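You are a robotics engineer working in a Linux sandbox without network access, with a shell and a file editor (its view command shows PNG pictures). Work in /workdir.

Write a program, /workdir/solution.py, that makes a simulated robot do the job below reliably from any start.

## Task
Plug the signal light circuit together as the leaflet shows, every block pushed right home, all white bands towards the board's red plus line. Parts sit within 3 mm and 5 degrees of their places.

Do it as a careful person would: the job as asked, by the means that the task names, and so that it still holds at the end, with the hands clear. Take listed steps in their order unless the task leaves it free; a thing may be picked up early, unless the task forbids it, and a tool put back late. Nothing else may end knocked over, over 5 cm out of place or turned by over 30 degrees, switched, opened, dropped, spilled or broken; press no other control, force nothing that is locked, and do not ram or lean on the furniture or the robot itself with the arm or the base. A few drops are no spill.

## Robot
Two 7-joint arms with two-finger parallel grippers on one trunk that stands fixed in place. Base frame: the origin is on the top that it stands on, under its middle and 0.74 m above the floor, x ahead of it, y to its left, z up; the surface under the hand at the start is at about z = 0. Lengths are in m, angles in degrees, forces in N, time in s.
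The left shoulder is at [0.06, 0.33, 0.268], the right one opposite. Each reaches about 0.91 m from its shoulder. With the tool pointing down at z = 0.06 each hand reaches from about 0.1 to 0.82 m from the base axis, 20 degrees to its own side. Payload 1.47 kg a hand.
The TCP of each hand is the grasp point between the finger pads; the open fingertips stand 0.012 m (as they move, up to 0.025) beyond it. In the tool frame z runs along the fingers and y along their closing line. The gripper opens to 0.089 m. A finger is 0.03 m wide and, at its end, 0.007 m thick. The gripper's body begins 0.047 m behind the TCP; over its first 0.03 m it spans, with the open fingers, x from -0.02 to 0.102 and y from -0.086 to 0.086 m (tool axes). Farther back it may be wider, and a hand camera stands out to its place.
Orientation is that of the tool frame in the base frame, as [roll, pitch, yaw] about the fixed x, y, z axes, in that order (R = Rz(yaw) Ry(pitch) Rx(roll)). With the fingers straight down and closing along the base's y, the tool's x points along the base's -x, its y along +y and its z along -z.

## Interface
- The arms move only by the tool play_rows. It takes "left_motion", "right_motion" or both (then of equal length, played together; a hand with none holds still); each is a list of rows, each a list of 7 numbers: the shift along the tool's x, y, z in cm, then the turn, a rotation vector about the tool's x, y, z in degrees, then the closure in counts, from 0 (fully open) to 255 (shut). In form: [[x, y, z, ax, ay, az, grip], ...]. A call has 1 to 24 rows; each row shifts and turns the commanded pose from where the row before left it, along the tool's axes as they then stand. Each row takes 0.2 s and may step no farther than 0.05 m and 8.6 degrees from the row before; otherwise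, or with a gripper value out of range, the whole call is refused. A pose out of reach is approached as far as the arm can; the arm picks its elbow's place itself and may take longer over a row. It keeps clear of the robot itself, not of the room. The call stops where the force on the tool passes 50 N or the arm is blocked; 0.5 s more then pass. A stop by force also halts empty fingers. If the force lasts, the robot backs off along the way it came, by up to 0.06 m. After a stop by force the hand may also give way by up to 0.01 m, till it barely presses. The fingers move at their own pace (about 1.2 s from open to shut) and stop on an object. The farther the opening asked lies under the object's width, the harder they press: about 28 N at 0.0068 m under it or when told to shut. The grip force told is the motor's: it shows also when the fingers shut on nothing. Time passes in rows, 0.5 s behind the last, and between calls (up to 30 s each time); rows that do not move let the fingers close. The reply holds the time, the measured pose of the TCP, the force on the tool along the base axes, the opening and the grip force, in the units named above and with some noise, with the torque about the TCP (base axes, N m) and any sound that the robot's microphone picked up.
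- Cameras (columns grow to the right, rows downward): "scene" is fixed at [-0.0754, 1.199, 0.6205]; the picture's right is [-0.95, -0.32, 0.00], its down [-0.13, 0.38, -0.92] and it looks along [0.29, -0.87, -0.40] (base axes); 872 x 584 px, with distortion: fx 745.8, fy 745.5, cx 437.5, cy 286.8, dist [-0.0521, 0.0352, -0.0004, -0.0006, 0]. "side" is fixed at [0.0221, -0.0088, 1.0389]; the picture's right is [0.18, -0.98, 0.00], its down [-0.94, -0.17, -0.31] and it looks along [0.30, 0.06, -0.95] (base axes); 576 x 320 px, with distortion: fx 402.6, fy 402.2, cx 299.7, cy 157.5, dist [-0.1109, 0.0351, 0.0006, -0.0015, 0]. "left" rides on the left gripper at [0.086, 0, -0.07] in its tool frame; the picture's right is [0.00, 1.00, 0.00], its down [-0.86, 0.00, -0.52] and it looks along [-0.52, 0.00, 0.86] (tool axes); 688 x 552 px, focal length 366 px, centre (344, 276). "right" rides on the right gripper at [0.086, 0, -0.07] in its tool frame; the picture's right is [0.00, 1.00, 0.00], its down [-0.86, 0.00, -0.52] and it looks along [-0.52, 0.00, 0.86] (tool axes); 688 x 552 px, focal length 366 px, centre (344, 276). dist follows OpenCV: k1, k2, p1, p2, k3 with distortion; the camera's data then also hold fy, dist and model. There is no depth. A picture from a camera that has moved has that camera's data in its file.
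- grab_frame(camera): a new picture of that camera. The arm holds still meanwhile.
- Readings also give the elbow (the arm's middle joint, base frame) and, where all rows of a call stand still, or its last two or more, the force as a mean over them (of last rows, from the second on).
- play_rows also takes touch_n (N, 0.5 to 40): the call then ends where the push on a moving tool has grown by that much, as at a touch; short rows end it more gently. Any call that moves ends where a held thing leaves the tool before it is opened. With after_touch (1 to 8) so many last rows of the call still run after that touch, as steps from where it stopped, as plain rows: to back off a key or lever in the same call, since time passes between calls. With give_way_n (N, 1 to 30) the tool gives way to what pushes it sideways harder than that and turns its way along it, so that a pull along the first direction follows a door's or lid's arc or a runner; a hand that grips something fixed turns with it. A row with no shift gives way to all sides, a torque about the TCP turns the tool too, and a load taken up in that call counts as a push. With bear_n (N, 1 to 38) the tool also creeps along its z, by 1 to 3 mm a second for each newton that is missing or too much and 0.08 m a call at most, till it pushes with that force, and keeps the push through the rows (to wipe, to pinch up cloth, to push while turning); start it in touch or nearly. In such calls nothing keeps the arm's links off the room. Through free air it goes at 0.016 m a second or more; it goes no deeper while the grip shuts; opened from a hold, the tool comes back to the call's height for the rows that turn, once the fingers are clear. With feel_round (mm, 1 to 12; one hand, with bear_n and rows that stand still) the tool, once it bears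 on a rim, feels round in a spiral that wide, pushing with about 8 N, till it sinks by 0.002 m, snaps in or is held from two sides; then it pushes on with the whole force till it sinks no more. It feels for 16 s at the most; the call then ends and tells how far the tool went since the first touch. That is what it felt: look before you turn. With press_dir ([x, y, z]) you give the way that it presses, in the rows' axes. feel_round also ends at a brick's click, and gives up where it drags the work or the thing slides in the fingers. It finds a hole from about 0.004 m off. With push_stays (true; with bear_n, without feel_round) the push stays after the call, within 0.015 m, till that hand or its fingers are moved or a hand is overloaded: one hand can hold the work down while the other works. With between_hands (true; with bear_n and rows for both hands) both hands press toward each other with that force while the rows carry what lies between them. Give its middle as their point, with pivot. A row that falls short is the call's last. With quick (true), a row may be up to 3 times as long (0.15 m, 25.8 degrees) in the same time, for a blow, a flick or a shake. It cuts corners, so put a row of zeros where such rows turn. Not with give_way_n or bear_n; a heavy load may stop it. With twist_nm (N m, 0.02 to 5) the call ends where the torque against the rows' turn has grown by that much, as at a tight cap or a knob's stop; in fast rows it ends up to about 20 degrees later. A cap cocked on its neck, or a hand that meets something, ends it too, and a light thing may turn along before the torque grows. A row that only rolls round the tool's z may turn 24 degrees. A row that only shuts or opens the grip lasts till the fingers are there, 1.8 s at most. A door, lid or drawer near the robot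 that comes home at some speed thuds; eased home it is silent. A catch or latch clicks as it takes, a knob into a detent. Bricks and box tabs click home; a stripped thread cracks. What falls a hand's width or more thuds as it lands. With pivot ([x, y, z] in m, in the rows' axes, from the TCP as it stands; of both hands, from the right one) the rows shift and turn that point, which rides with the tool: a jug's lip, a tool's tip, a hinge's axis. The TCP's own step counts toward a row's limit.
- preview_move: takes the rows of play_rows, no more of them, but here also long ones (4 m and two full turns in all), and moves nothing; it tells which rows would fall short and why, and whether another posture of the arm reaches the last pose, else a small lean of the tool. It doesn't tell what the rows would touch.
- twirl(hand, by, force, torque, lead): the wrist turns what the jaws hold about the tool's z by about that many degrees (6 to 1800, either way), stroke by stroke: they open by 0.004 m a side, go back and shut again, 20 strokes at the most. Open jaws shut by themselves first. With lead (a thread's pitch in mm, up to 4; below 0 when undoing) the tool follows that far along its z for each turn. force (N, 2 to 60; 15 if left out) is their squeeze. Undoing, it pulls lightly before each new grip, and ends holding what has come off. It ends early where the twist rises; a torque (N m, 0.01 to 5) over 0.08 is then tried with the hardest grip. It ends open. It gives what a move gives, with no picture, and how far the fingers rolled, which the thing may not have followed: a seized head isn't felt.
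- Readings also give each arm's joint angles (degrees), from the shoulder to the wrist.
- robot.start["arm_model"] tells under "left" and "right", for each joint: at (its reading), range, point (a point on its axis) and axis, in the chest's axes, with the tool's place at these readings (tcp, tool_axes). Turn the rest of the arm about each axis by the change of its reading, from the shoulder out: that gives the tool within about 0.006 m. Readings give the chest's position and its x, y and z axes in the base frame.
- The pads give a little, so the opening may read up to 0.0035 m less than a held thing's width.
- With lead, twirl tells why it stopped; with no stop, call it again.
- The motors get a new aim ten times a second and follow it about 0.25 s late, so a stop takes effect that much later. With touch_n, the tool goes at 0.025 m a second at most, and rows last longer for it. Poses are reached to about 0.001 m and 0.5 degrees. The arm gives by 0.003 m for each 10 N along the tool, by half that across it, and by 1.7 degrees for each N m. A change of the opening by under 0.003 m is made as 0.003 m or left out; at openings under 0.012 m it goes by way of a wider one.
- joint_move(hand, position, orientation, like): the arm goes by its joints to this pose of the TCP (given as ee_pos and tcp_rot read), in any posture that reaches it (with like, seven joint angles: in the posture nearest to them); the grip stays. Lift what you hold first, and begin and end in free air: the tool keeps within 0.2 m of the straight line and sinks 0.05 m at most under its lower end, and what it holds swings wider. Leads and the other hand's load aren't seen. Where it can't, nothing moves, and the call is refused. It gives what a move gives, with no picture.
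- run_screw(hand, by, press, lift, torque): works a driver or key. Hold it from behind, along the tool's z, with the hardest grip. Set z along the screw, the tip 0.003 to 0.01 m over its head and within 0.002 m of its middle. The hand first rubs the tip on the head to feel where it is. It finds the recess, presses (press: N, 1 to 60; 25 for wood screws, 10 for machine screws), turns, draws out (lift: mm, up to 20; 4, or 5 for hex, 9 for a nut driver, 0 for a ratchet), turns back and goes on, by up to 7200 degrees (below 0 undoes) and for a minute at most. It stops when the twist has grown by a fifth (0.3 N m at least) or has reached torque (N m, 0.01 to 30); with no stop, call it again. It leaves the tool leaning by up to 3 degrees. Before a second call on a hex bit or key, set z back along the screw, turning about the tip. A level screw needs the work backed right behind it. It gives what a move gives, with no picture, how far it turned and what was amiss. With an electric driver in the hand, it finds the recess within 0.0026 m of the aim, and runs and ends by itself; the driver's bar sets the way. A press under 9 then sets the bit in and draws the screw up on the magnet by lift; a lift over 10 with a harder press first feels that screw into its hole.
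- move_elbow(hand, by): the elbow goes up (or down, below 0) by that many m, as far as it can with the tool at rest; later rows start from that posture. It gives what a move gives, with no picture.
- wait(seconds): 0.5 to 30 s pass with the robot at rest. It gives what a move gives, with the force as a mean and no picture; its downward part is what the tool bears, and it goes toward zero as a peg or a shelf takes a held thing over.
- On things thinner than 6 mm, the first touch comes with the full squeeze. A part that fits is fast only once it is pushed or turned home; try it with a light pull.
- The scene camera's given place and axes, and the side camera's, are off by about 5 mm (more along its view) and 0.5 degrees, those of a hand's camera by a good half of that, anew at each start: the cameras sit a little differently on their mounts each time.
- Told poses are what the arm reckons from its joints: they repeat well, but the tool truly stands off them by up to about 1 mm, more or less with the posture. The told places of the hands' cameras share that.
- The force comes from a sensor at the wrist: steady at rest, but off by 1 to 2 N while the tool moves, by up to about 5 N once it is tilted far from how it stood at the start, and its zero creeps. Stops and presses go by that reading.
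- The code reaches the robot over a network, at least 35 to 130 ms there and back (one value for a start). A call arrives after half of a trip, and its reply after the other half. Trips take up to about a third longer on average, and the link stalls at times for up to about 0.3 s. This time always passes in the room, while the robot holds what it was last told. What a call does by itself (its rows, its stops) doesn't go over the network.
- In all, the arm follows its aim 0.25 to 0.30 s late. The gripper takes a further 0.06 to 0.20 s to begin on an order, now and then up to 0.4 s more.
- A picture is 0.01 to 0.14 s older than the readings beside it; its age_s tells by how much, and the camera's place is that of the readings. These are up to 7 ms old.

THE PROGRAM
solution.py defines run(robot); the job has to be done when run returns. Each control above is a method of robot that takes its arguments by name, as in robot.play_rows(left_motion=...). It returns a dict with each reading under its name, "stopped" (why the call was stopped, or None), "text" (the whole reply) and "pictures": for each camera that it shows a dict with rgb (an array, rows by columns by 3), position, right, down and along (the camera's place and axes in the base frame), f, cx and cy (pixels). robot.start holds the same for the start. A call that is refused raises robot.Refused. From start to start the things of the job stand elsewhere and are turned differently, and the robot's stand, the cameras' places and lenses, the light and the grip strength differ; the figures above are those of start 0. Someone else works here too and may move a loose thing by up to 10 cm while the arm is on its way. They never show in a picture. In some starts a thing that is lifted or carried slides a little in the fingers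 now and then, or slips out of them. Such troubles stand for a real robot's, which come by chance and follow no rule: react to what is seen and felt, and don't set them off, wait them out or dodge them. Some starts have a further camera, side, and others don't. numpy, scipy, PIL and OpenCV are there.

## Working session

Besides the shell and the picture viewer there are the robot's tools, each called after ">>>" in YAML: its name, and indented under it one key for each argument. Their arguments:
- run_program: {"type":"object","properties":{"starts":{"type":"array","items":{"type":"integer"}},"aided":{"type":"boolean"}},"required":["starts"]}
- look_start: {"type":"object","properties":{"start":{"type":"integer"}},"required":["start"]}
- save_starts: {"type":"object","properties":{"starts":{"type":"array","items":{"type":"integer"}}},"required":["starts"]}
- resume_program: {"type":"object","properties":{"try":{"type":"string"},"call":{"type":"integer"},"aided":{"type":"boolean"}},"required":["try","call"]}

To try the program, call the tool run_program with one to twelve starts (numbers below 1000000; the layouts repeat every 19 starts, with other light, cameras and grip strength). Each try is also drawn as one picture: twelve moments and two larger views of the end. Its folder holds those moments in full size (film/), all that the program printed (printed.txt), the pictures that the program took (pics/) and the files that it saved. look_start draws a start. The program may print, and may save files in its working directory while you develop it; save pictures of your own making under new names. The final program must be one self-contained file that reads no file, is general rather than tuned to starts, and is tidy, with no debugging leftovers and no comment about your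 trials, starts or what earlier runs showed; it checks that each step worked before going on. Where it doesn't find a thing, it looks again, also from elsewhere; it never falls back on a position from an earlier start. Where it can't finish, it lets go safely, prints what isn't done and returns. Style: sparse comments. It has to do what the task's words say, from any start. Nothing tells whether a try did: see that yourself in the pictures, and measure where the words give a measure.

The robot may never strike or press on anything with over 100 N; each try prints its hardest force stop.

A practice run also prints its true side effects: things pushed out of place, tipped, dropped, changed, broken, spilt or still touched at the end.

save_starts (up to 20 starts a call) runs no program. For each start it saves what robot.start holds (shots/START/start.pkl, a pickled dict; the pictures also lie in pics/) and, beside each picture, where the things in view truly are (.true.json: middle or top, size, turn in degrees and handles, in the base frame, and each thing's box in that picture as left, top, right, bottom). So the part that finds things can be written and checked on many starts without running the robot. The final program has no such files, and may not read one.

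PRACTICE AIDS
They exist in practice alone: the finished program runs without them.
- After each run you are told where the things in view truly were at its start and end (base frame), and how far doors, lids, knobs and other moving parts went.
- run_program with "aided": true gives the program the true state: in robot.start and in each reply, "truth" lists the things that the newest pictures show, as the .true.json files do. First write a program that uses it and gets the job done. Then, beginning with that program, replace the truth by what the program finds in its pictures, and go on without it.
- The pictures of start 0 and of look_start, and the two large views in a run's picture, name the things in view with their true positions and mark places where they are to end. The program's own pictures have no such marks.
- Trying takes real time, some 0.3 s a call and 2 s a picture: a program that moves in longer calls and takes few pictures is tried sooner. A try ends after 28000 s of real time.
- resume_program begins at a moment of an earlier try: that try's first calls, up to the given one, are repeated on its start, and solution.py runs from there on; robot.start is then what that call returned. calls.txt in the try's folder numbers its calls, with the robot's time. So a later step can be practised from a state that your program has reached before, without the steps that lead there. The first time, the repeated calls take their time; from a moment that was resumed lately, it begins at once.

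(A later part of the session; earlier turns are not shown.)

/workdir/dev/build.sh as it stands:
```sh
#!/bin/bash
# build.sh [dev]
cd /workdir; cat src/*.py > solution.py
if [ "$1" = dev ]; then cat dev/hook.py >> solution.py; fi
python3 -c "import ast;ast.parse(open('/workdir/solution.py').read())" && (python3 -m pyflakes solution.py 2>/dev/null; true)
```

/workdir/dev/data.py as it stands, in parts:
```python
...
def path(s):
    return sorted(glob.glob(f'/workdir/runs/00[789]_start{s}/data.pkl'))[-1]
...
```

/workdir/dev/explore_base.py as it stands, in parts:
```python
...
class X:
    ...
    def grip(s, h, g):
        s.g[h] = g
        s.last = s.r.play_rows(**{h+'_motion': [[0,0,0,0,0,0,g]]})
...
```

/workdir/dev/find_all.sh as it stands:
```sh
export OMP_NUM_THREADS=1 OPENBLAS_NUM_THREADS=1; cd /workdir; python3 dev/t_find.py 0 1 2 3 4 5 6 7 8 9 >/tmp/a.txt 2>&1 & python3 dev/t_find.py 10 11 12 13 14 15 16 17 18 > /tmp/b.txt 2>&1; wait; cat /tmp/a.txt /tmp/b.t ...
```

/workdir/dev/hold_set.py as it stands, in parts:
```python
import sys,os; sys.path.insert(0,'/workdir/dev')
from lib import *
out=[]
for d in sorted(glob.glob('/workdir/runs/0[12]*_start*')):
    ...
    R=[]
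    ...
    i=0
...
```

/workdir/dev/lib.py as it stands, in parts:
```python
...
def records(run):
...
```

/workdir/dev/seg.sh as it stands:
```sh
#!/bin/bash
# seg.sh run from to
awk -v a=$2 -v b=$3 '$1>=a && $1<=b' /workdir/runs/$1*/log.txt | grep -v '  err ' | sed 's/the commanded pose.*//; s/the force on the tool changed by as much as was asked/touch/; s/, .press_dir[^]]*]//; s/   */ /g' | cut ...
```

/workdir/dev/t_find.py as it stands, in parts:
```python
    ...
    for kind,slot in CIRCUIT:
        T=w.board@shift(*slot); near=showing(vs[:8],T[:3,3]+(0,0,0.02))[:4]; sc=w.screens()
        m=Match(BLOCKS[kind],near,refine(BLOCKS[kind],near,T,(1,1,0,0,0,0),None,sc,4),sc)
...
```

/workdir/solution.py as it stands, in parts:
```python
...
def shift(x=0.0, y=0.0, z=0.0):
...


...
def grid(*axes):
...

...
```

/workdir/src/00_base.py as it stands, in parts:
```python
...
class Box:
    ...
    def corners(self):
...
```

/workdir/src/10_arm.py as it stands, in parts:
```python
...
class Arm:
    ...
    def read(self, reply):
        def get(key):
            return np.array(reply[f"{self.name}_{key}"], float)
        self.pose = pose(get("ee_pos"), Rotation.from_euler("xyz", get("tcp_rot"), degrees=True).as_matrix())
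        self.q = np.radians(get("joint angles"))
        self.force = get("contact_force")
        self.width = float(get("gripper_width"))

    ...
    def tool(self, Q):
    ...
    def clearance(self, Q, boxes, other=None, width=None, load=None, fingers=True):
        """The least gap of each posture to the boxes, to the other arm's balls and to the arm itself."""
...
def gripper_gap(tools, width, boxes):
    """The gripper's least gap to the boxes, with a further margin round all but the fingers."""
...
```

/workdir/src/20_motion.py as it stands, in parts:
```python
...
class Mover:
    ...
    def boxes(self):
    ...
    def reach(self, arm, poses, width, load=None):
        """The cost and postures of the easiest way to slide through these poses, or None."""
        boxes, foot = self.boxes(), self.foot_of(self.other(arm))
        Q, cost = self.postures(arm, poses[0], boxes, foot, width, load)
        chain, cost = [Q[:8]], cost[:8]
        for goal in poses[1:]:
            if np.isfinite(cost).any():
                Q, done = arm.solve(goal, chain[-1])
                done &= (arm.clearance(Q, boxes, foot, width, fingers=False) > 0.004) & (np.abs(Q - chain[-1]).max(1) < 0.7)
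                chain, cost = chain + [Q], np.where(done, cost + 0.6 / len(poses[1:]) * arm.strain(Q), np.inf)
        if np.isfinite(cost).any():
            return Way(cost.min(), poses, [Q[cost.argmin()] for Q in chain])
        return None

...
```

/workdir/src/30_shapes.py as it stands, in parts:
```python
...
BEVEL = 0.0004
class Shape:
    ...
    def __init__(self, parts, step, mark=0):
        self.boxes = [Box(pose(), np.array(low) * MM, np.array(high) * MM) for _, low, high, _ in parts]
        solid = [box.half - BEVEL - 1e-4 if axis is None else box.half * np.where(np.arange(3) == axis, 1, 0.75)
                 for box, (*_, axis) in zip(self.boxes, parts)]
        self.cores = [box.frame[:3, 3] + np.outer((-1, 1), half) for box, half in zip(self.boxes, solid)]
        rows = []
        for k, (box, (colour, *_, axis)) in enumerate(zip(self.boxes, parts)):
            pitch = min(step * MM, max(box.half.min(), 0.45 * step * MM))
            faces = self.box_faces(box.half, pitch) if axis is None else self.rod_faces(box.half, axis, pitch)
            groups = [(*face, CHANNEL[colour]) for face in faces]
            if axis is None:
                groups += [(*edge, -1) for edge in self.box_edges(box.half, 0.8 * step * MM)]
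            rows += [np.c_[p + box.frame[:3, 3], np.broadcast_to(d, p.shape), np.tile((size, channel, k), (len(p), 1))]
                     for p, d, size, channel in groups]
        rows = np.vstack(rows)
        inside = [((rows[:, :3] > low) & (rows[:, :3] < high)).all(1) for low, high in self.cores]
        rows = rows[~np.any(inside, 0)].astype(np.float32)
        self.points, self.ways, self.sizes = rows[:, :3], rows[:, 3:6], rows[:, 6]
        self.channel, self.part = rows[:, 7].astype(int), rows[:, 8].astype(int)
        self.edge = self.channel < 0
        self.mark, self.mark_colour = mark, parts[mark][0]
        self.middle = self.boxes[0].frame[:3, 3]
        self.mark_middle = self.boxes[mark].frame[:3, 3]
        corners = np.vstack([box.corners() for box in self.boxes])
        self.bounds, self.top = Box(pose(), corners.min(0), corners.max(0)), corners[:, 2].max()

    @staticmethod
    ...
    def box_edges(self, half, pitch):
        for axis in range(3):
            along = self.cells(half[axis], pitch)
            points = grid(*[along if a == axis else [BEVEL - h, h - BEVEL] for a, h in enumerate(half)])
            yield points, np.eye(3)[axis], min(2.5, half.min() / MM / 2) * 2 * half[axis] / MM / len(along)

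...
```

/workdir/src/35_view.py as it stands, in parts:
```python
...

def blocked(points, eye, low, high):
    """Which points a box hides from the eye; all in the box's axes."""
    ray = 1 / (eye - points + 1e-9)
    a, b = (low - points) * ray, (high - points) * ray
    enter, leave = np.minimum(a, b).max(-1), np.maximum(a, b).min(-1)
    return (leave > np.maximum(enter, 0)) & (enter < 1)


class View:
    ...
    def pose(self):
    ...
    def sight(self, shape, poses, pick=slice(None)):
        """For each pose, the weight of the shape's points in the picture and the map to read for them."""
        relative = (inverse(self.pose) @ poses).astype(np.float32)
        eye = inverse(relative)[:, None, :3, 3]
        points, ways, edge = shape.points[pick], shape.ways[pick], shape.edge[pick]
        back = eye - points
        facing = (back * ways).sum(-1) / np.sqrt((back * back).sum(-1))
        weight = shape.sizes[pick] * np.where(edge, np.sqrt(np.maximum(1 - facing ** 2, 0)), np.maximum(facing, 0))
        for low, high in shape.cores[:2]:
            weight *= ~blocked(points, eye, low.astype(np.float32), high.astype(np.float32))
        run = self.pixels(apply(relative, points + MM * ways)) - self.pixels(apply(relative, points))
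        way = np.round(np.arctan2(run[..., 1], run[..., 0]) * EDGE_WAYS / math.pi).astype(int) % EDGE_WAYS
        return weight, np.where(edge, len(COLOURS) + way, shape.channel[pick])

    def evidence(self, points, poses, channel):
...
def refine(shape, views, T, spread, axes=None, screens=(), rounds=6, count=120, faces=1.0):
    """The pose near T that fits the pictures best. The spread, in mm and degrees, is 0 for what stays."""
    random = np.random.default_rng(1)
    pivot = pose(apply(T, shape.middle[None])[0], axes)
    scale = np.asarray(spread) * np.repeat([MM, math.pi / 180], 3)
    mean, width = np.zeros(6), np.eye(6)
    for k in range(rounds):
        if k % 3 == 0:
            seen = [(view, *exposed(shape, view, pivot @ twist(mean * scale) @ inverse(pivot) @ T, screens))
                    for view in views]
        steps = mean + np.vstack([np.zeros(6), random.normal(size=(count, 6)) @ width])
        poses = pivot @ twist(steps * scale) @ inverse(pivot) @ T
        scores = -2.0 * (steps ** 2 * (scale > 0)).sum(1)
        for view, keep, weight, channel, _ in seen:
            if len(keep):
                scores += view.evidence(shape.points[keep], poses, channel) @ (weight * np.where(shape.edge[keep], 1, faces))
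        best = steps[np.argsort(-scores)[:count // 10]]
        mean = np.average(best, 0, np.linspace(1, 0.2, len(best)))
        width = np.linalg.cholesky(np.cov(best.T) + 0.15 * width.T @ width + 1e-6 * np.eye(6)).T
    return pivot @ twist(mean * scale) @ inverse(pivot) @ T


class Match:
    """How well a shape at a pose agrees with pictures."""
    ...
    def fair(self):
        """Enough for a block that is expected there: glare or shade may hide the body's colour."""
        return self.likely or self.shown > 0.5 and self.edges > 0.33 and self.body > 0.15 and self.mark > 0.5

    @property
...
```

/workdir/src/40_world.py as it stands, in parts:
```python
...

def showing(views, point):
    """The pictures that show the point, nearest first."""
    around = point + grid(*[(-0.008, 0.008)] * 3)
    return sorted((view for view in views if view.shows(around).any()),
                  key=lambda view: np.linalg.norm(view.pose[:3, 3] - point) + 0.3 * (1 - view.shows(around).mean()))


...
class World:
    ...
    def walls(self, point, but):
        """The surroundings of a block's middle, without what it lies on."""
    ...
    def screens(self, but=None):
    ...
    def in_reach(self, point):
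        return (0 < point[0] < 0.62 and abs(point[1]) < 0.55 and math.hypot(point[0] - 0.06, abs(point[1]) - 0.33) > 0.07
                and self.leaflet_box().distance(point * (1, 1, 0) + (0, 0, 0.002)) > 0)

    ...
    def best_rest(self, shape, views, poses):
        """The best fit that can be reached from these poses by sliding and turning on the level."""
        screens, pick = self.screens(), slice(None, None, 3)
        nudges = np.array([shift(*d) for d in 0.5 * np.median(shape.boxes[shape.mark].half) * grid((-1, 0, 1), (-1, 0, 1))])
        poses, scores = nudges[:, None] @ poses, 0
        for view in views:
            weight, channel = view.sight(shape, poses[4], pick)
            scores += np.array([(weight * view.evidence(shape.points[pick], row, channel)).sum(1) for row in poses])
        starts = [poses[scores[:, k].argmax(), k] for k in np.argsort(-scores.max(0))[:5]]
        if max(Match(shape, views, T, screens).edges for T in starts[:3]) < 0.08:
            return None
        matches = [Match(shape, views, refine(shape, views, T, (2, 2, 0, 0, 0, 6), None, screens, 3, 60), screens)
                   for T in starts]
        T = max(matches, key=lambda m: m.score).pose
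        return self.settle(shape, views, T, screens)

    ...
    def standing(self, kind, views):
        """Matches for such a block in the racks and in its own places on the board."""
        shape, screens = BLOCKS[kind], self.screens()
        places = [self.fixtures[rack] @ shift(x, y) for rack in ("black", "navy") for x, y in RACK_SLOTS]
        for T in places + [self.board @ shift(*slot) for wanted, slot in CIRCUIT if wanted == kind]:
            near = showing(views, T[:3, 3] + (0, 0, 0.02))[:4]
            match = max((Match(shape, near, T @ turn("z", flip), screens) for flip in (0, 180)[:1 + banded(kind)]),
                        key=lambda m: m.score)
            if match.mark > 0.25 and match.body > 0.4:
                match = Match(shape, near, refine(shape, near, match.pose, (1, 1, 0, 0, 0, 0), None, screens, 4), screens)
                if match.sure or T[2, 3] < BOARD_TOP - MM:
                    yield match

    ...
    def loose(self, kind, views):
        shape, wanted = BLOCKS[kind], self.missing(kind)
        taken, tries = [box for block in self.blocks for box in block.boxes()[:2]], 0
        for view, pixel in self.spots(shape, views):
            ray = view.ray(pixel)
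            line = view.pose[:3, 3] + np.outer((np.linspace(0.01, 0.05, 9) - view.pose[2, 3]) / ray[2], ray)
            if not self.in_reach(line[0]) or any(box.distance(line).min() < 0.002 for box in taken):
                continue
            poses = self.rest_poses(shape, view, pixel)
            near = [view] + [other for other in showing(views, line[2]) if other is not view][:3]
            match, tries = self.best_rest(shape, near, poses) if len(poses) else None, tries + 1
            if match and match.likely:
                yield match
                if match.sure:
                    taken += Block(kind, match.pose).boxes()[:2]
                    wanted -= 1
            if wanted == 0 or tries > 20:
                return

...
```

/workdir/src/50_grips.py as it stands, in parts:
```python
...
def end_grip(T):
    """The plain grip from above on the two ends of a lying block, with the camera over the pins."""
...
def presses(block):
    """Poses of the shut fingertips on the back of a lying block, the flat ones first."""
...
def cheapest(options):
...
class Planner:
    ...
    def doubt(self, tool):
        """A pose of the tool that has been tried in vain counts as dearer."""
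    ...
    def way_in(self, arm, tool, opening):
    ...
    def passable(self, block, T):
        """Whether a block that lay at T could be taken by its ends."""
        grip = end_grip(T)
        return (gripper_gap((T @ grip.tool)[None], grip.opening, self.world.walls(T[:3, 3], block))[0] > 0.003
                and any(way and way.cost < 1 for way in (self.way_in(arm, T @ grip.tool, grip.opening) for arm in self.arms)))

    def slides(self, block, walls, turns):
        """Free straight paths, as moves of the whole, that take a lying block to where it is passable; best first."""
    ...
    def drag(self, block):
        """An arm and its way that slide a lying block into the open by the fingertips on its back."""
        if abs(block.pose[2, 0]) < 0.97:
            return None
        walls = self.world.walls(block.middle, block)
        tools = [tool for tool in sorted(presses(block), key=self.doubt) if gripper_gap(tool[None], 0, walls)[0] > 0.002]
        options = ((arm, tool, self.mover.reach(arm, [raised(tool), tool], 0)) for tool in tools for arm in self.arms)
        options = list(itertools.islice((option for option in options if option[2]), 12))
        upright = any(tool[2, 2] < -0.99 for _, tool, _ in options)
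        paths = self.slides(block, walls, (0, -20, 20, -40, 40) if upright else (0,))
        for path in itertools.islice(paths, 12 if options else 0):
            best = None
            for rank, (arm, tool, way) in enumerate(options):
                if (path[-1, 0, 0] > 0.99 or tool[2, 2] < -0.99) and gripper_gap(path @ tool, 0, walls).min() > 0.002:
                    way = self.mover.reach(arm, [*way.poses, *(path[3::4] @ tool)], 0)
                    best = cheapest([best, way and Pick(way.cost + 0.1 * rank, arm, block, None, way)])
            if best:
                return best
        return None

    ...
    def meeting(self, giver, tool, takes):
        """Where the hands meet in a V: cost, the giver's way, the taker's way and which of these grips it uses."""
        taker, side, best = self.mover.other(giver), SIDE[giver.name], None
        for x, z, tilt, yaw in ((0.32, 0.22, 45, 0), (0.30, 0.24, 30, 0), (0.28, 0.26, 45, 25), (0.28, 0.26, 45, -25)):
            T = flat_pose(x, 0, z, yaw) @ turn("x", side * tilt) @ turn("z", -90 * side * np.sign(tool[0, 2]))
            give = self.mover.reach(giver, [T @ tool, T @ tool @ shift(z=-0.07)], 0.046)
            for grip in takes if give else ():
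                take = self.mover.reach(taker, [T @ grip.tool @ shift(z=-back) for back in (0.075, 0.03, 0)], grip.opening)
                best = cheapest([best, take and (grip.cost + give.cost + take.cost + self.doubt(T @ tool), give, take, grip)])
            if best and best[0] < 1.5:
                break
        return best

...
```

View /workdir/runs/020_start16/film.png

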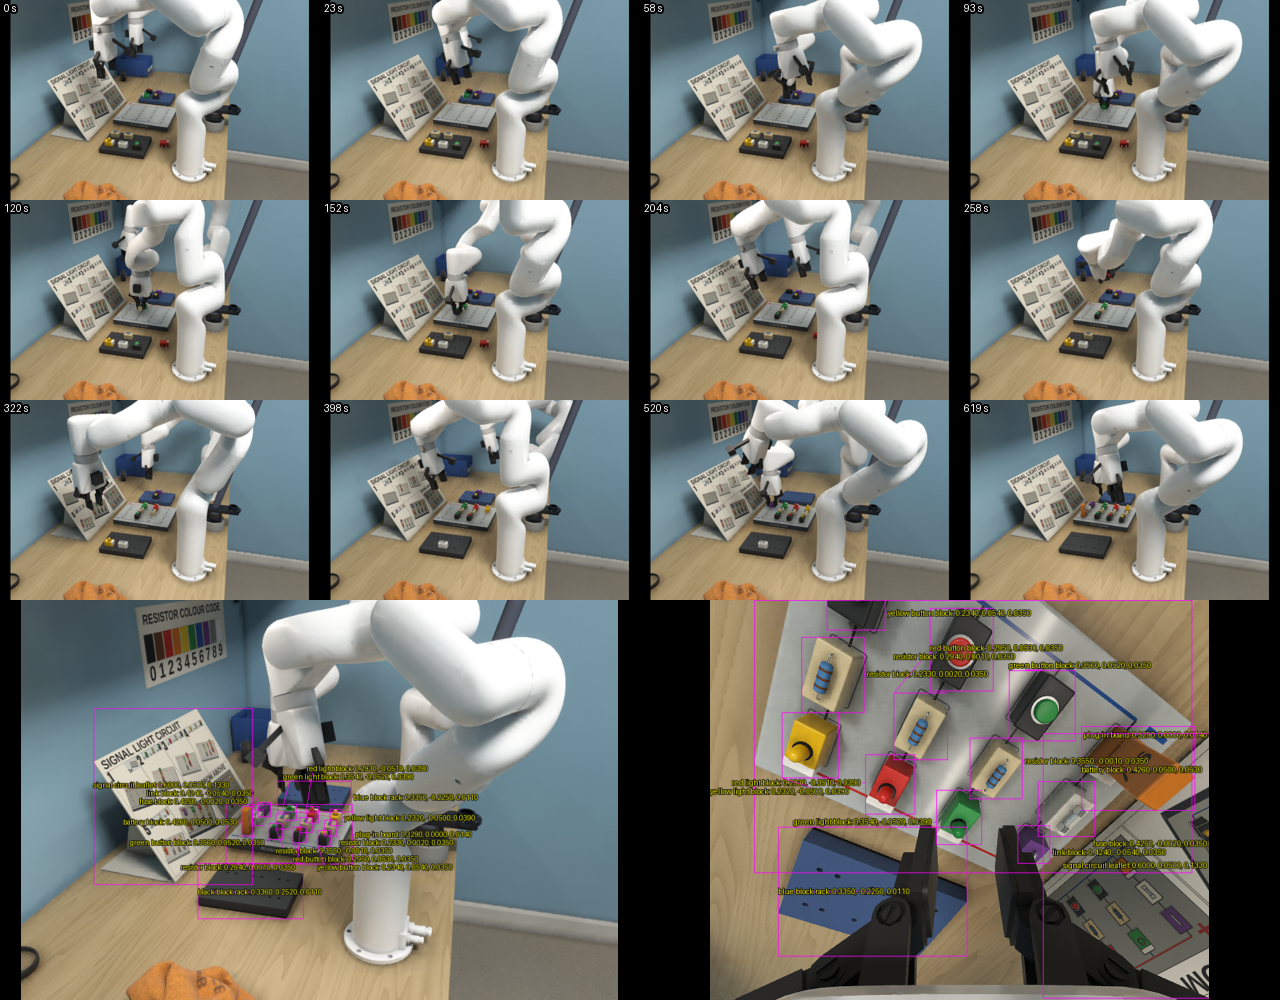

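```bash
cd /workdir && python3 - <<'EOF'
def sub(path, old, new, count=1):
    s=open(path).read()
    assert s.count(old)==count, (path, old, s.count(old))
    open(path,'w').write(s.replace(old,new))
sub('src/30_shapes.py','''        solid = [box.half - BEVEL - 1e-4 if axis is None else box.half * np.where(np.arange(3) == axis, 1, 0.75)
                 for box, (*_, axis) in zip(self.boxes, parts)]
        self.cores = [box.frame[:3, 3] + np.outer((-1, 1), half) for box, half in zip(self.boxes, solid)]
''','''        centres = np.array([box.frame[:3, 3] for box in self.boxes])
        solids = np.array([box.half * (1 if axis is None else np.where(np.arange(3) == axis, 1, 0.75))
                           for box, (*_, axis) in zip(self.boxes, parts)])
        self.cores = np.stack([centres - solids + BEVEL, centres + solids - BEVEL], 1).astype(np.float32)
''')
sub('src/30_shapes.py','''rows += [np.c_[p + box.frame[:3, 3], np''','''rows += [np.c_[p + centres[k], np''')
sub('src/30_shapes.py','''        inside = [((rows[:, :3] > low) & (rows[:, :3] < high)).all(1) for low, high in self.cores]
        rows = rows[~np.any(inside, 0)].astype(np.float32)
''','''        rows = rows[(np.abs(rows[:, None, :3] - centres) >= solids).any(2).all(1)].astype(np.float32)
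''')
sub('src/30_shapes.py','''        self.edge = self.channel < 0
''','''        self.edge = self.channel < 0
        self.points -= BEVEL * self.edge[:, None] * (1 - self.ways) * np.sign(self.points - centres[self.part])
''')
sub('src/30_shapes.py','''        self.middle = self.boxes[0].frame[:3, 3]
        self.mark_middle = self.boxes[mark].frame[:3, 3]
''','''        self.middle, self.mark_middle = centres[0], centres[mark]
''')
sub('src/30_shapes.py','[BEVEL - h, h - BEVEL]','[-h - 1e-4, h + 1e-4]')
sub('src/30_shapes.py','''        self.bounds, self.top = Box(pose(), corners.min(0), corners.max(0)), corners[:, 2].max()
''','''        self.bounds = Box(pose(), corners.min(0), corners.max(0))
''')
sub('src/35_view.py','low.astype(np.float32), high.astype(np.float32))','low, high)')
sub('src/35_view.py','''        """Enough for a block that is expected there: glare or shade may hide the body's colour."""
        return self.likely or self.shown > 0.5 and self.edges > 0.33 and self.body > 0.15 and self.mark > 0.5
''','''        """Enough for a block that is expected there: glare or shade may dull one of its colours."""
        dull, bright = sorted((self.body, self.mark))
        return self.likely or self.shown > 0.5 and self.edges > 0.33 and dull > 0.1 and bright > 0.5
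''')
EOF
grep -n "\.top\b" src/*.py dev/*.py | head; W=220 dev/seg.sh 020_start16 100 112; python3 - <<'EOF'
import sys; sys.path.insert(0,'/workdir/dev')
from lib import *
R=records('020_start16')
for r in R:
    if 95<r['n']<135: print(r['i'],r['n'],r['tag'],[(t['centre'],t['yaw']) for t in r['truth'] if t['name']=='red light block'])
EOF
export OMP_NUM_THREADS=1; python3 dev/hold_set.py; python3 dev/t_hold.py two > /tmp/a.txt & python3 dev/t_hold.py one > /tmp/b.txt; wait; cat /tmp/a.txt /tmp/b.txt
```

```text
 101 159.7 home [22] green button True z-0.5 e0.66 b0.85 m0.92 s1.00
 101 159.7 take right red light pass c2.0 at [0.1849 0.2048 0.0105]
 102 161.3 rows right 1 [0. 0. 0. 0. 0. 0.] 117 {} -> [0.3555, 0.0506, 0.1244] [0.3, 0.0, -0.1] 0.0479 
 103 163.3 joint right [0.185 0.205 0.125] [ 76 21 1 107 0 52 -25] off 1.0 0.0479 
 105 164.4 flip red light 0.077
 105 164.4 again 23 red light True [0. 0.5 0.2 0. 0. 0. ] e0.59 b0.82 m0.82 s1.00
 106 168.6 rows right 3 [-0.02 -0.05 6.69 -0. 0. -0. ] 117 {'touch_n': 6} -> [0.184, 0.2045, 0.0577] [0.4, 0.0, -0.1] 0.0479 
 107 170.4 rows right 4 [0. 0. 3. 0. 0. 0.] 117 {'touch_n': 6} -> [0.1842, 0.2045, 0.0275] [0.3, 0.1, 0.0] 0.0479 
 108 171.8 rows right 1 [0. 0. 0. 0. 0. 0.] 255 {} -> [0.1842, 0.2044, 0.0275] [0.1, 0.2, -0.1] 0.0 
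 109 173.4 rows right 1 [0. 0. 0. 0. 0. 0.] 117 {} -> [0.1843, 0.2044, 0.0275] [0.2, 0.1, 0.1] 0.0479 
 109 173.4 TROUBLE take the right hand did not get hold of the red light
 109 173.4 recover
 111 178.9 rows right 7 [-0. 0. -9.69 0. 0. 0. ] 117 {'touch_n': 25} -> [0.1843, 0.2051, 0.1246] [0.2, 0.0, -0.2] 0.0479 
 111 178.9 survey red light 
 112 181.5 rows left 1 [0. 0. 0. 0. 0. 0.] 0 {} -> [0.2483, 0.1243, 0.7015] [0.2, -0.1, -0.3] 0.0885 
22 101 push_home [([0.185, 0.206, 0.011], -78.0)]
23 105 hover [([0.185, 0.206, 0.011], -78.0)]
24 117 look_from [([0.143, 0.131, 0.011], -81.0)]
25 120 look_from [([0.143, 0.131, 0.011], -81.0)]
26 123 look_from [([0.143, 0.131, 0.011], -81.0)]
27 126 look_from [([0.143, 0.131, 0.011], -81.0)]
28 130 look_from [([0.143, 0.131, 0.011], -81.0)]
29 133 look_from [([0.143, 0.131, 0.011], -81.0)]
399 167
015_start0 65 link plug [ 0.2 -0.2 -2.8  0.   0. ] [ 0.1 -0.2 -0.5  0.   0.4] [ 0.1 -0.2 -0.5  0.   0.4]
018_start3 30 red light pass [-0.   0.  -5.2  3.   0. ] [ 0.9  0.   0.7 -0.2 -3.2] [ 0.9  0.   0.7 -0.2 -3.2]
018_start3 64 battery pass [-0.3  0.4 -2.2 -7.   0. ] [0.2 0.4 0.1 0.6 7.6] [0.2 0.4 0.1 0.6 7.6]
018_start4 49 green button pass [-4.3  0.3 -1.1 -1.9  0. ] [-0.   0.3 -0.9 -0.5  1.4] [-0.   0.3 -0.9 -0.5  1.4]
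018_start4 72 red button plug [ 0.5 -0.2  2.3  2.   0. ] [ 0.1 -0.2  0.2  2.   1.1] [ 0.1 -0.2  0.2  2.   1.1]
018_start4 115 battery pass [ 0.8  0.2 -1.6 -6.   0. ] [ 0.4  0.2 -0.   0.7  6.7] [ 0.4  0.2 -0.   0.7  6.7]
018_start8 79 battery pass [ 1.7 -0.5 -3.1 -1.9  0. ] [ 0.9 -0.5 -0.7  0.7  2.6] [ 0.9 -0.5 -0.7  0.7  2.6]
019_start10 33 yellow light pass [ 0.5 -0.4  0.3 -0.1  0. ] [-0.5 -0.4  0.6 -4.4 -4.3] [-0.5 -0.4  0.6 -4.4 -4.3]
019_start10 40 resistor pass [ 0.7 -0.1 -0.5  0.   0. ] [-0.1 -0.1 -0.4  2.4  2.4] [-0.1 -0.1  0.5 -6.  -6. ]
019_start2 50 resistor pass [ -1.9   0.4   3.4 -15.    0. ] [ 0.7  0.4 -0.6  0.1 15.1] [ 0.5  0.4  0.  -2.5 12.5]
019_start2 60 resistor pass [ -2.2  -0.3   3.2 -15.    0. ] [-0.5 -0.3 -0.2 -0.9 14.2] [-0.5 -0.3 -0.2 -0.9 14.2]
019_start2 70 resistor pass [ -1.4  -0.2   3.2 -14.9   0. ] [ 0.2 -0.2  0.2 -0.6 14.3] [ 0.1 -0.2  0.3 -1.1 13.8]
019_start6 24 red light pass [-1.3  1.  -5.9 -2.9  0. ] [ 0.7  1.  -0.9  2.3  5.2] [ 0.7  1.  -0.9  2.3  5.2]
019_start6 36 red button pass [-0.9  1.1 -3.3 -0.8  0. ] [ 1.5  1.1 -1.1  4.1  4.9] [ 1.6  1.1 -1.1  4.1  4.9]
019_start9 59 yellow button pass [ 0.3 -0.1 -3.  -0.8  0. ] [ 0.5 -0.1  0.5 -3.2 -2.5] [ 0.5 -0.1  0.5 -3.2 -2.4]
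020_start17 39 yellow light pass [ 0.3 -0.3 -2.3 -2.8  0. ] [ 0.9 -0.3 -0.8  0.7  3.5] [ 0.9 -0.3 -0.9  0.7  3.5]
pass 84 median [-0.1 -0.  -0.1 -0.   0.   0.3 -0.  -0.1  0.8  1.4  0.3 -0.  -0.1  0.7  1.4] 
     rms [0.9 0.3 1.3 3.2 0.  0.6 0.3 0.6 1.6 3.6 0.6 0.3 0.6 1.8 3.5]
plug 83 median [ 0.  -0.   0.3  0.3  0.  -0.1 -0.   0.1  0.3  0.4 -0.1 -0.   0.1  0.3  0.4] 
     rms [0.5 0.4 1.  1.1 0.  0.5 0.4 0.5 1.1 1.  0.5 0.4 0.5 1.1 1. ]
015_start0 21 green button plug [ 1.5  0.2 -0.6  0.1  0. ] [ 1.3  0.2 -1.6  0.1  0. ] [ 1.9  0.2 -2.4  0.1  0. ]
018_start3 27 green button plug [ 0.6  0.6 -2.9 -0.8  0. ] [ 0.5  0.6  1.2 -0.8  0. ] [ 0.5  0.6  1.2 -0.8  0. ]
018_start4 110 fuse plug [ 0.  -0.3 -3.6 -0.9  0. ] [-0.  -0.3 -0.3 -0.9  0. ] [-0.  -0.3 -0.3 -0.9  0. ]
018_start7 54 link plug [-0.1 -0.3 -4.1  0.1  0. ] [-0.1 -0.3 -1.3  0.1  0. ] [-0.1 -0.3 -1.3  0.1  0. ]
018_start7 69 battery plug [ 0.2 -0.1 -0.4  0.2  0. ] [ 0.7 -0.1 -2.1  0.2 -0. ] [ 1.1 -0.1 -3.8  0.2 -0. ]
019_start1 37 resistor plug [ 0.8  0.2 -0.1  0.2  0. ] [ 0.8  0.2 -2.3  0.2 -0. ] [ 0.8  0.2 -2.3  0.2 -0. ]
019_start10 21 green button plug [ 0.6  0.   0.3 -0.8  0. ] [ 0.4  0.  -0.5 -0.8 -0. ] [ 1.5  0.  -2.7 -0.8 -0. ]
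019_start10 62 battery plug [ 0.1  0.3 -5.9 -1.9  0. ] [ 0.2  0.3  0.2 -1.9 -0. ] [ 0.2  0.3  0.2 -1.9 -0. ]
019_start6 46 resistor plug [ 0.   0.2 -0.7  0.   0. ] [ 0.   0.2 -2.8  0.   0. ] [ 0.   0.2 -2.8  0.   0. ]
019_start6 52 link plug [-2.9 -1.2 -4.7 -1.9  0. ] [-2.9 -1.2  2.6 -1.9 -0. ] [-2.9 -1.2  2.6 -1.9 -0. ]
019_start9 70 link plug [-1.  -0.5 -5.1  0.1  0. ] [-0.9 -0.5  0.2  0.1 -0. ] [-0.9 -0.5  0.3  0.1 -0. ]
020_start15 22 resistor plug [-0.4  0.2 -5.2 -0.9  0. ] [-0.4  0.2 -0.3 -0.9  0. ] [-0.4  0.2 -0.3 -0.9  0. ]
020_start15 25 green button plug [-1.5 -0.8 -2.5 -1.8  0. ] [-1.1 -0.8 -0.8 -1.8  0. ] [-1.  -0.8 -0.9 -1.8  0. ]
020_start15 47 yellow button plug [ 0.5  0.4 -4.7  0.   0. ] [ 0.5  0.4  0.   0.  -0. ] [ 0.5  0.4  0.   0.  -0. ]
020_start15 53 fuse plug [-0.3 -0.3 -3.4 -0.9  0. ] [-0.3 -0.3  0.3 -0.9  0. ] [-0.3 -0.3  0.3 -0.9  0. ]
020_start17 18 resistor plug [ 0.3  0.5 -0.2  0.1  0. ] [ 0.3  0.5 -0.8  0.1 -0. ] [ 0.3  0.5 -2.2  0.1 -0. ]
020_start17 21 green button plug [0.9 0.3 0.2 0.3 0. ] [ 0.5  0.3 -1.2  0.3  0. ] [ 1.4  0.3 -2.5  0.3  0. ]
plug 232 median [ 0.  -0.  -0.1  0.1  0.   0.  -0.  -0.   0.1 -0.   0.  -0.  -0.   0.1 -0. ] 
     rms [0.6 0.4 1.1 0.9 0.  0.6 0.4 0.8 0.9 0.  0.6 0.4 0.9 0.9 0. ]
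```

```bash
cd /workdir && sed -i 's/^def showing(views, point)/def views_of(views, point)/; s/near = showing(views, T/near = views_of(views, T/; s/for other in showing(views, line/for other in views_of(views, line/' src/40_world.py && sed -i 's/^def views_of(views, point)/def pictures_of(views, point)/; s/near = views_of(views, T/near = pictures_of(views, T/; s/for other in views_of(views, line/for other in pictures_of(views, line/' src/40_world.py && dev/build.sh && python3 - <<'EOF'
import ast,re,collections
s=open('/workdir/solution.py').read(); t=ast.parse(s)
loads=collections.Counter()
for n in ast.walk(t):
    if isinstance(n,ast.Name) and isinstance(n.ctx,ast.Load): loads[n.id]+=1
    if isinstance(n,ast.Attribute) and isinstance(n.ctx,ast.Load): loads[n.attr]+=1
for n in ast.walk(t):
    if isinstance(n,(ast.FunctionDef,ast.ClassDef)) and not loads[n.name] and not n.name.startswith('__'): print('unused def',n.name)
    if isinstance(n,ast.Attribute) and isinstance(n.ctx,ast.Store) and not loads[n.attr]: print('unused attr',n.attr,n.lineno)
    if isinstance(n,ast.FunctionDef):
        L={x.id for x in ast.walk(n) if isinstance(x,ast.Name) and isinstance(x.ctx,ast.Load)}
        for a in n.args.args:
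            if a.arg not in L and a.arg!='self': print('unused arg',n.name,a.arg)
        for x in ast.walk(n):
            if isinstance(x,ast.Name) and isinstance(x.ctx,ast.Store) and x.id not in L and x.id!='_': print('unused local',n.name,x.id)
for n in t.body:
    if isinstance(n,ast.Assign):
        for x in ast.walk(n.targets[0]):
            if isinstance(x,ast.Name) and not loads[x.id]: print('unused const',x.id)
for i,l in enumerate(s.split('\n'),1):
    if len(l)>120: print(i,len(l),l.strip()[:60])
EOF
bash dev/find_all.sh 2>&1 | cut -c1-40
```

```text
435 124 done &= (arm.clearance(Q, boxes, foot, width, fingers=False)
858 125 scores += view.evidence(shape.points[keep], poses, channel) 
1107 121 return (0 < point[0] < 0.62 and abs(point[1]) < 0.55 and mat
1141 124 nudges = np.array([shift(*d) for d in 0.5 * np.median(shape.
1172 122 match = Match(shape, near, refine(shape, near, match.pose, (
1372 126 and any(way and way.cost < 1 for way in (self.way_in(arm, T 
1395 121 tools = [tool for tool in sorted(presses(block), key=self.do
1439 123 take = self.mover.reach(taker, [T @ grip.tool @ shift(z=-bac
1440 126 best = cheapest([best, take and (grip.cost + give.cost + tak
Traceback (most recent call last):
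  File "/workdir/dev/t_find.py", line 10
    T=w.board@shift(*slot); near=showing
                                 ^^^^^^^
NameError: name 'showing' is not defined
Traceback (most recent call last):
  File "/workdir/dev/t_find.py", line 10
    T=w.board@shift(*slot); near=showing
                                 ^^^^^^^
NameError: name 'showing' is not defined
```

```bash
cd /workdir && grep -n "\.force\|\.random\b" src/*.py | head -4; sed -i 's/near=showing(/near=pictures_of(/' dev/*.py; python3 - <<'EOF'
def sub(path, old, new, count=1):
    s=open(path).read()
    assert s.count(old)==count, (path, old, s.count(old))
    open(path,'w').write(s.replace(old,new))
sub('src/10_arm.py','''        self.force = get("contact_force")
''','')
sub('src/20_motion.py','''                done &= (arm.clearance(Q, boxes, foot, width, fingers=False) > 0.004) & (np.abs(Q - chain[-1]).max(1) < 0.7)
''','''                done &= arm.clearance(Q, boxes, foot, width, fingers=False) > 0.004
                done &= np.abs(Q - chain[-1]).max(1) < 0.7
''')
sub('src/35_view.py','''                scores += view.evidence(shape.points[keep], poses, channel) @ (weight * np.where(shape.edge[keep], 1, faces))
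''','''                evidence = view.evidence(shape.points[keep], poses, channel)
                scores += evidence @ np.where(shape.edge[keep], weight, faces * weight)
''')
sub('src/40_world.py','''        return (0 < point[0] < 0.62 and abs(point[1]) < 0.55 and math.hypot(point[0] - 0.06, abs(point[1]) - 0.33) > 0.07
                and self''','''        x, y = point[0], abs(point[1])
        return (0 < x < 0.62 and y < 0.55 and math.hypot(x - 0.06, y - 0.33) > 0.07
                and self''')
sub('src/40_world.py','''        screens, pick = self.screens(), slice(None, None, 3)
        nudges = np.array([shift(*d) for d in 0.5 * np.median(shape.boxes[shape.mark].half) * grid((-1, 0, 1), (-1, 0, 1))])
''','''        screens, pick = self.screens(), slice(None, None, 3)
        step = 0.5 * np.median(shape.boxes[shape.mark].half)
        nudges = np.array([shift(*nudge) for nudge in step * grid((-1, 0, 1), (-1, 0, 1))])
''')
sub('src/40_world.py','''                match = Match(shape, near, refine(shape, near, match.pose, (1, 1, 0, 0, 0, 0), None, screens, 4), screens)
''','''                fitted = refine(shape, near, match.pose, (1, 1, 0, 0, 0, 0), None, screens, 4)
                match = Match(shape, near, fitted, screens)
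''')
sub('src/50_grips.py','''        grip = end_grip(T)
        return (gripper_gap((T @ grip.tool)[None], grip.opening, self.world.walls(T[:3, 3], block))[0] > 0.003
                and any(way and way.cost < 1 for way in (self.way_in(arm, T @ grip.tool, grip.opening) for arm in self.arms)))
''','''        grip = end_grip(T)
        ways = (self.way_in(arm, T @ grip.tool, grip.opening) for arm in self.arms)
        return (gripper_gap((T @ grip.tool)[None], grip.opening, self.world.walls(T[:3, 3], block))[0] > 0.003
                and any(way and way.cost < 1 for way in ways))
''')
sub('src/50_grips.py','''        tools = [tool for tool in sorted(presses(block), key=self.doubt) if gripper_gap(tool[None], 0, walls)[0] > 0.002]
''','''        tools = sorted((tool for tool in presses(block) if gripper_gap(tool[None], 0, walls)[0] > 0.002), key=self.doubt)
'''.replace("tools = sorted((tool for tool in presses(block) if gripper_gap(tool[None], 0, walls)[0] > 0.002), key=self.doubt)","tools = [tool for tool in presses(block) if gripper_gap(tool[None], 0, walls)[0] > 0.002]\n        tools.sort(key=self.doubt)"))
sub('src/50_grips.py','''                take = self.mover.reach(taker, [T @ grip.tool @ shift(z=-back) for back in (0.075, 0.03, 0)], grip.opening)
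                best = cheapest([best, take and (grip.cost + give.cost + take.cost + self.doubt(T @ tool), give, take, grip)])
''','''                poses = [T @ grip.tool @ shift(z=-back) for back in (0.075, 0.03, 0)]
                take = self.mover.reach(taker, poses, grip.opening)
                cost = grip.cost + give.cost + self.doubt(T @ tool)
                best = cheapest([best, take and (cost + take.cost, give, take, grip)])
''')
EOF
dev/build.sh; awk 'length>120' solution.py; bash dev/find_all.sh 2>&1 | cut -c1-40; export OMP_NUM_THREADS=1; (timeout 500 python3 dev/t_job.py 7 & timeout 500 python3 dev/t_job.py 8; wait) 2>&1 | tail; dev/build.sh dev
```

```text
src/10_arm.py:88:        self.force = get("contact_force")
src/20_motion.py:18:        self.random = np.random.default_rng(0)
src/20_motion.py:127:        mix = self.random.random((150, 1))
src/20_motion.py:129:        vias[:, 1:6] += self.random.random((150, 1)) * (FOLDED - vias)[:, 1:6]
0 12 worst 1.2 [] ['fuse e0.05 b0.95 m0.
1 12 worst 1.3 [] ['fuse e0.07 b0.96 m0.
2 12 worst 1.0 [] ['fuse e0.07 b0.97 m0.
3 12 worst 1.0 [] ['fuse e0.03 b0.97 m0.
4 12 worst 0.8 [] ['fuse e0.07 b0.97 m0.
5 12 worst 1.0 [] ['fuse e0.17 b0.94 m0.
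6 12 worst 1.5 [] ['fuse e0.04 b0.96 m0.
7 12 worst 1.3 [] ['fuse e-0.02 b0.97 m0
8 12 worst 1.1 [] ['fuse e0.06 b0.97 m0.
9 12 worst 1.6 [] ['fuse e0.02 b0.96 m0.
10 12 worst 1.0 [] ['fuse e0.01 b0.97 m0
11 12 worst 1.0 [] ['fuse e0.03 b0.94 m0
12 12 worst 0.9 [] ['fuse e0.03 b0.97 m0
13 12 worst 1.3 [] ['fuse e0.06 b0.96 m0
14 12 worst 1.2 [] ['fuse e0.11 b0.93 m0
15 12 worst 0.8 [] ['fuse e0.03 b0.95 m0
16 12 worst 1.4 [] ['fuse e-0.07 b0.95 m
17 12 worst 1.1 [] ['fuse e0.01 b0.96 m0
18 12 worst 0.9 [] ['fuse e0.06 b0.96 m0
The circuit is complete.
7 sim 380 real 12 calls 209 joint 69
The circuit is complete.
8 sim 463 real 26 calls 260 joint 90
```

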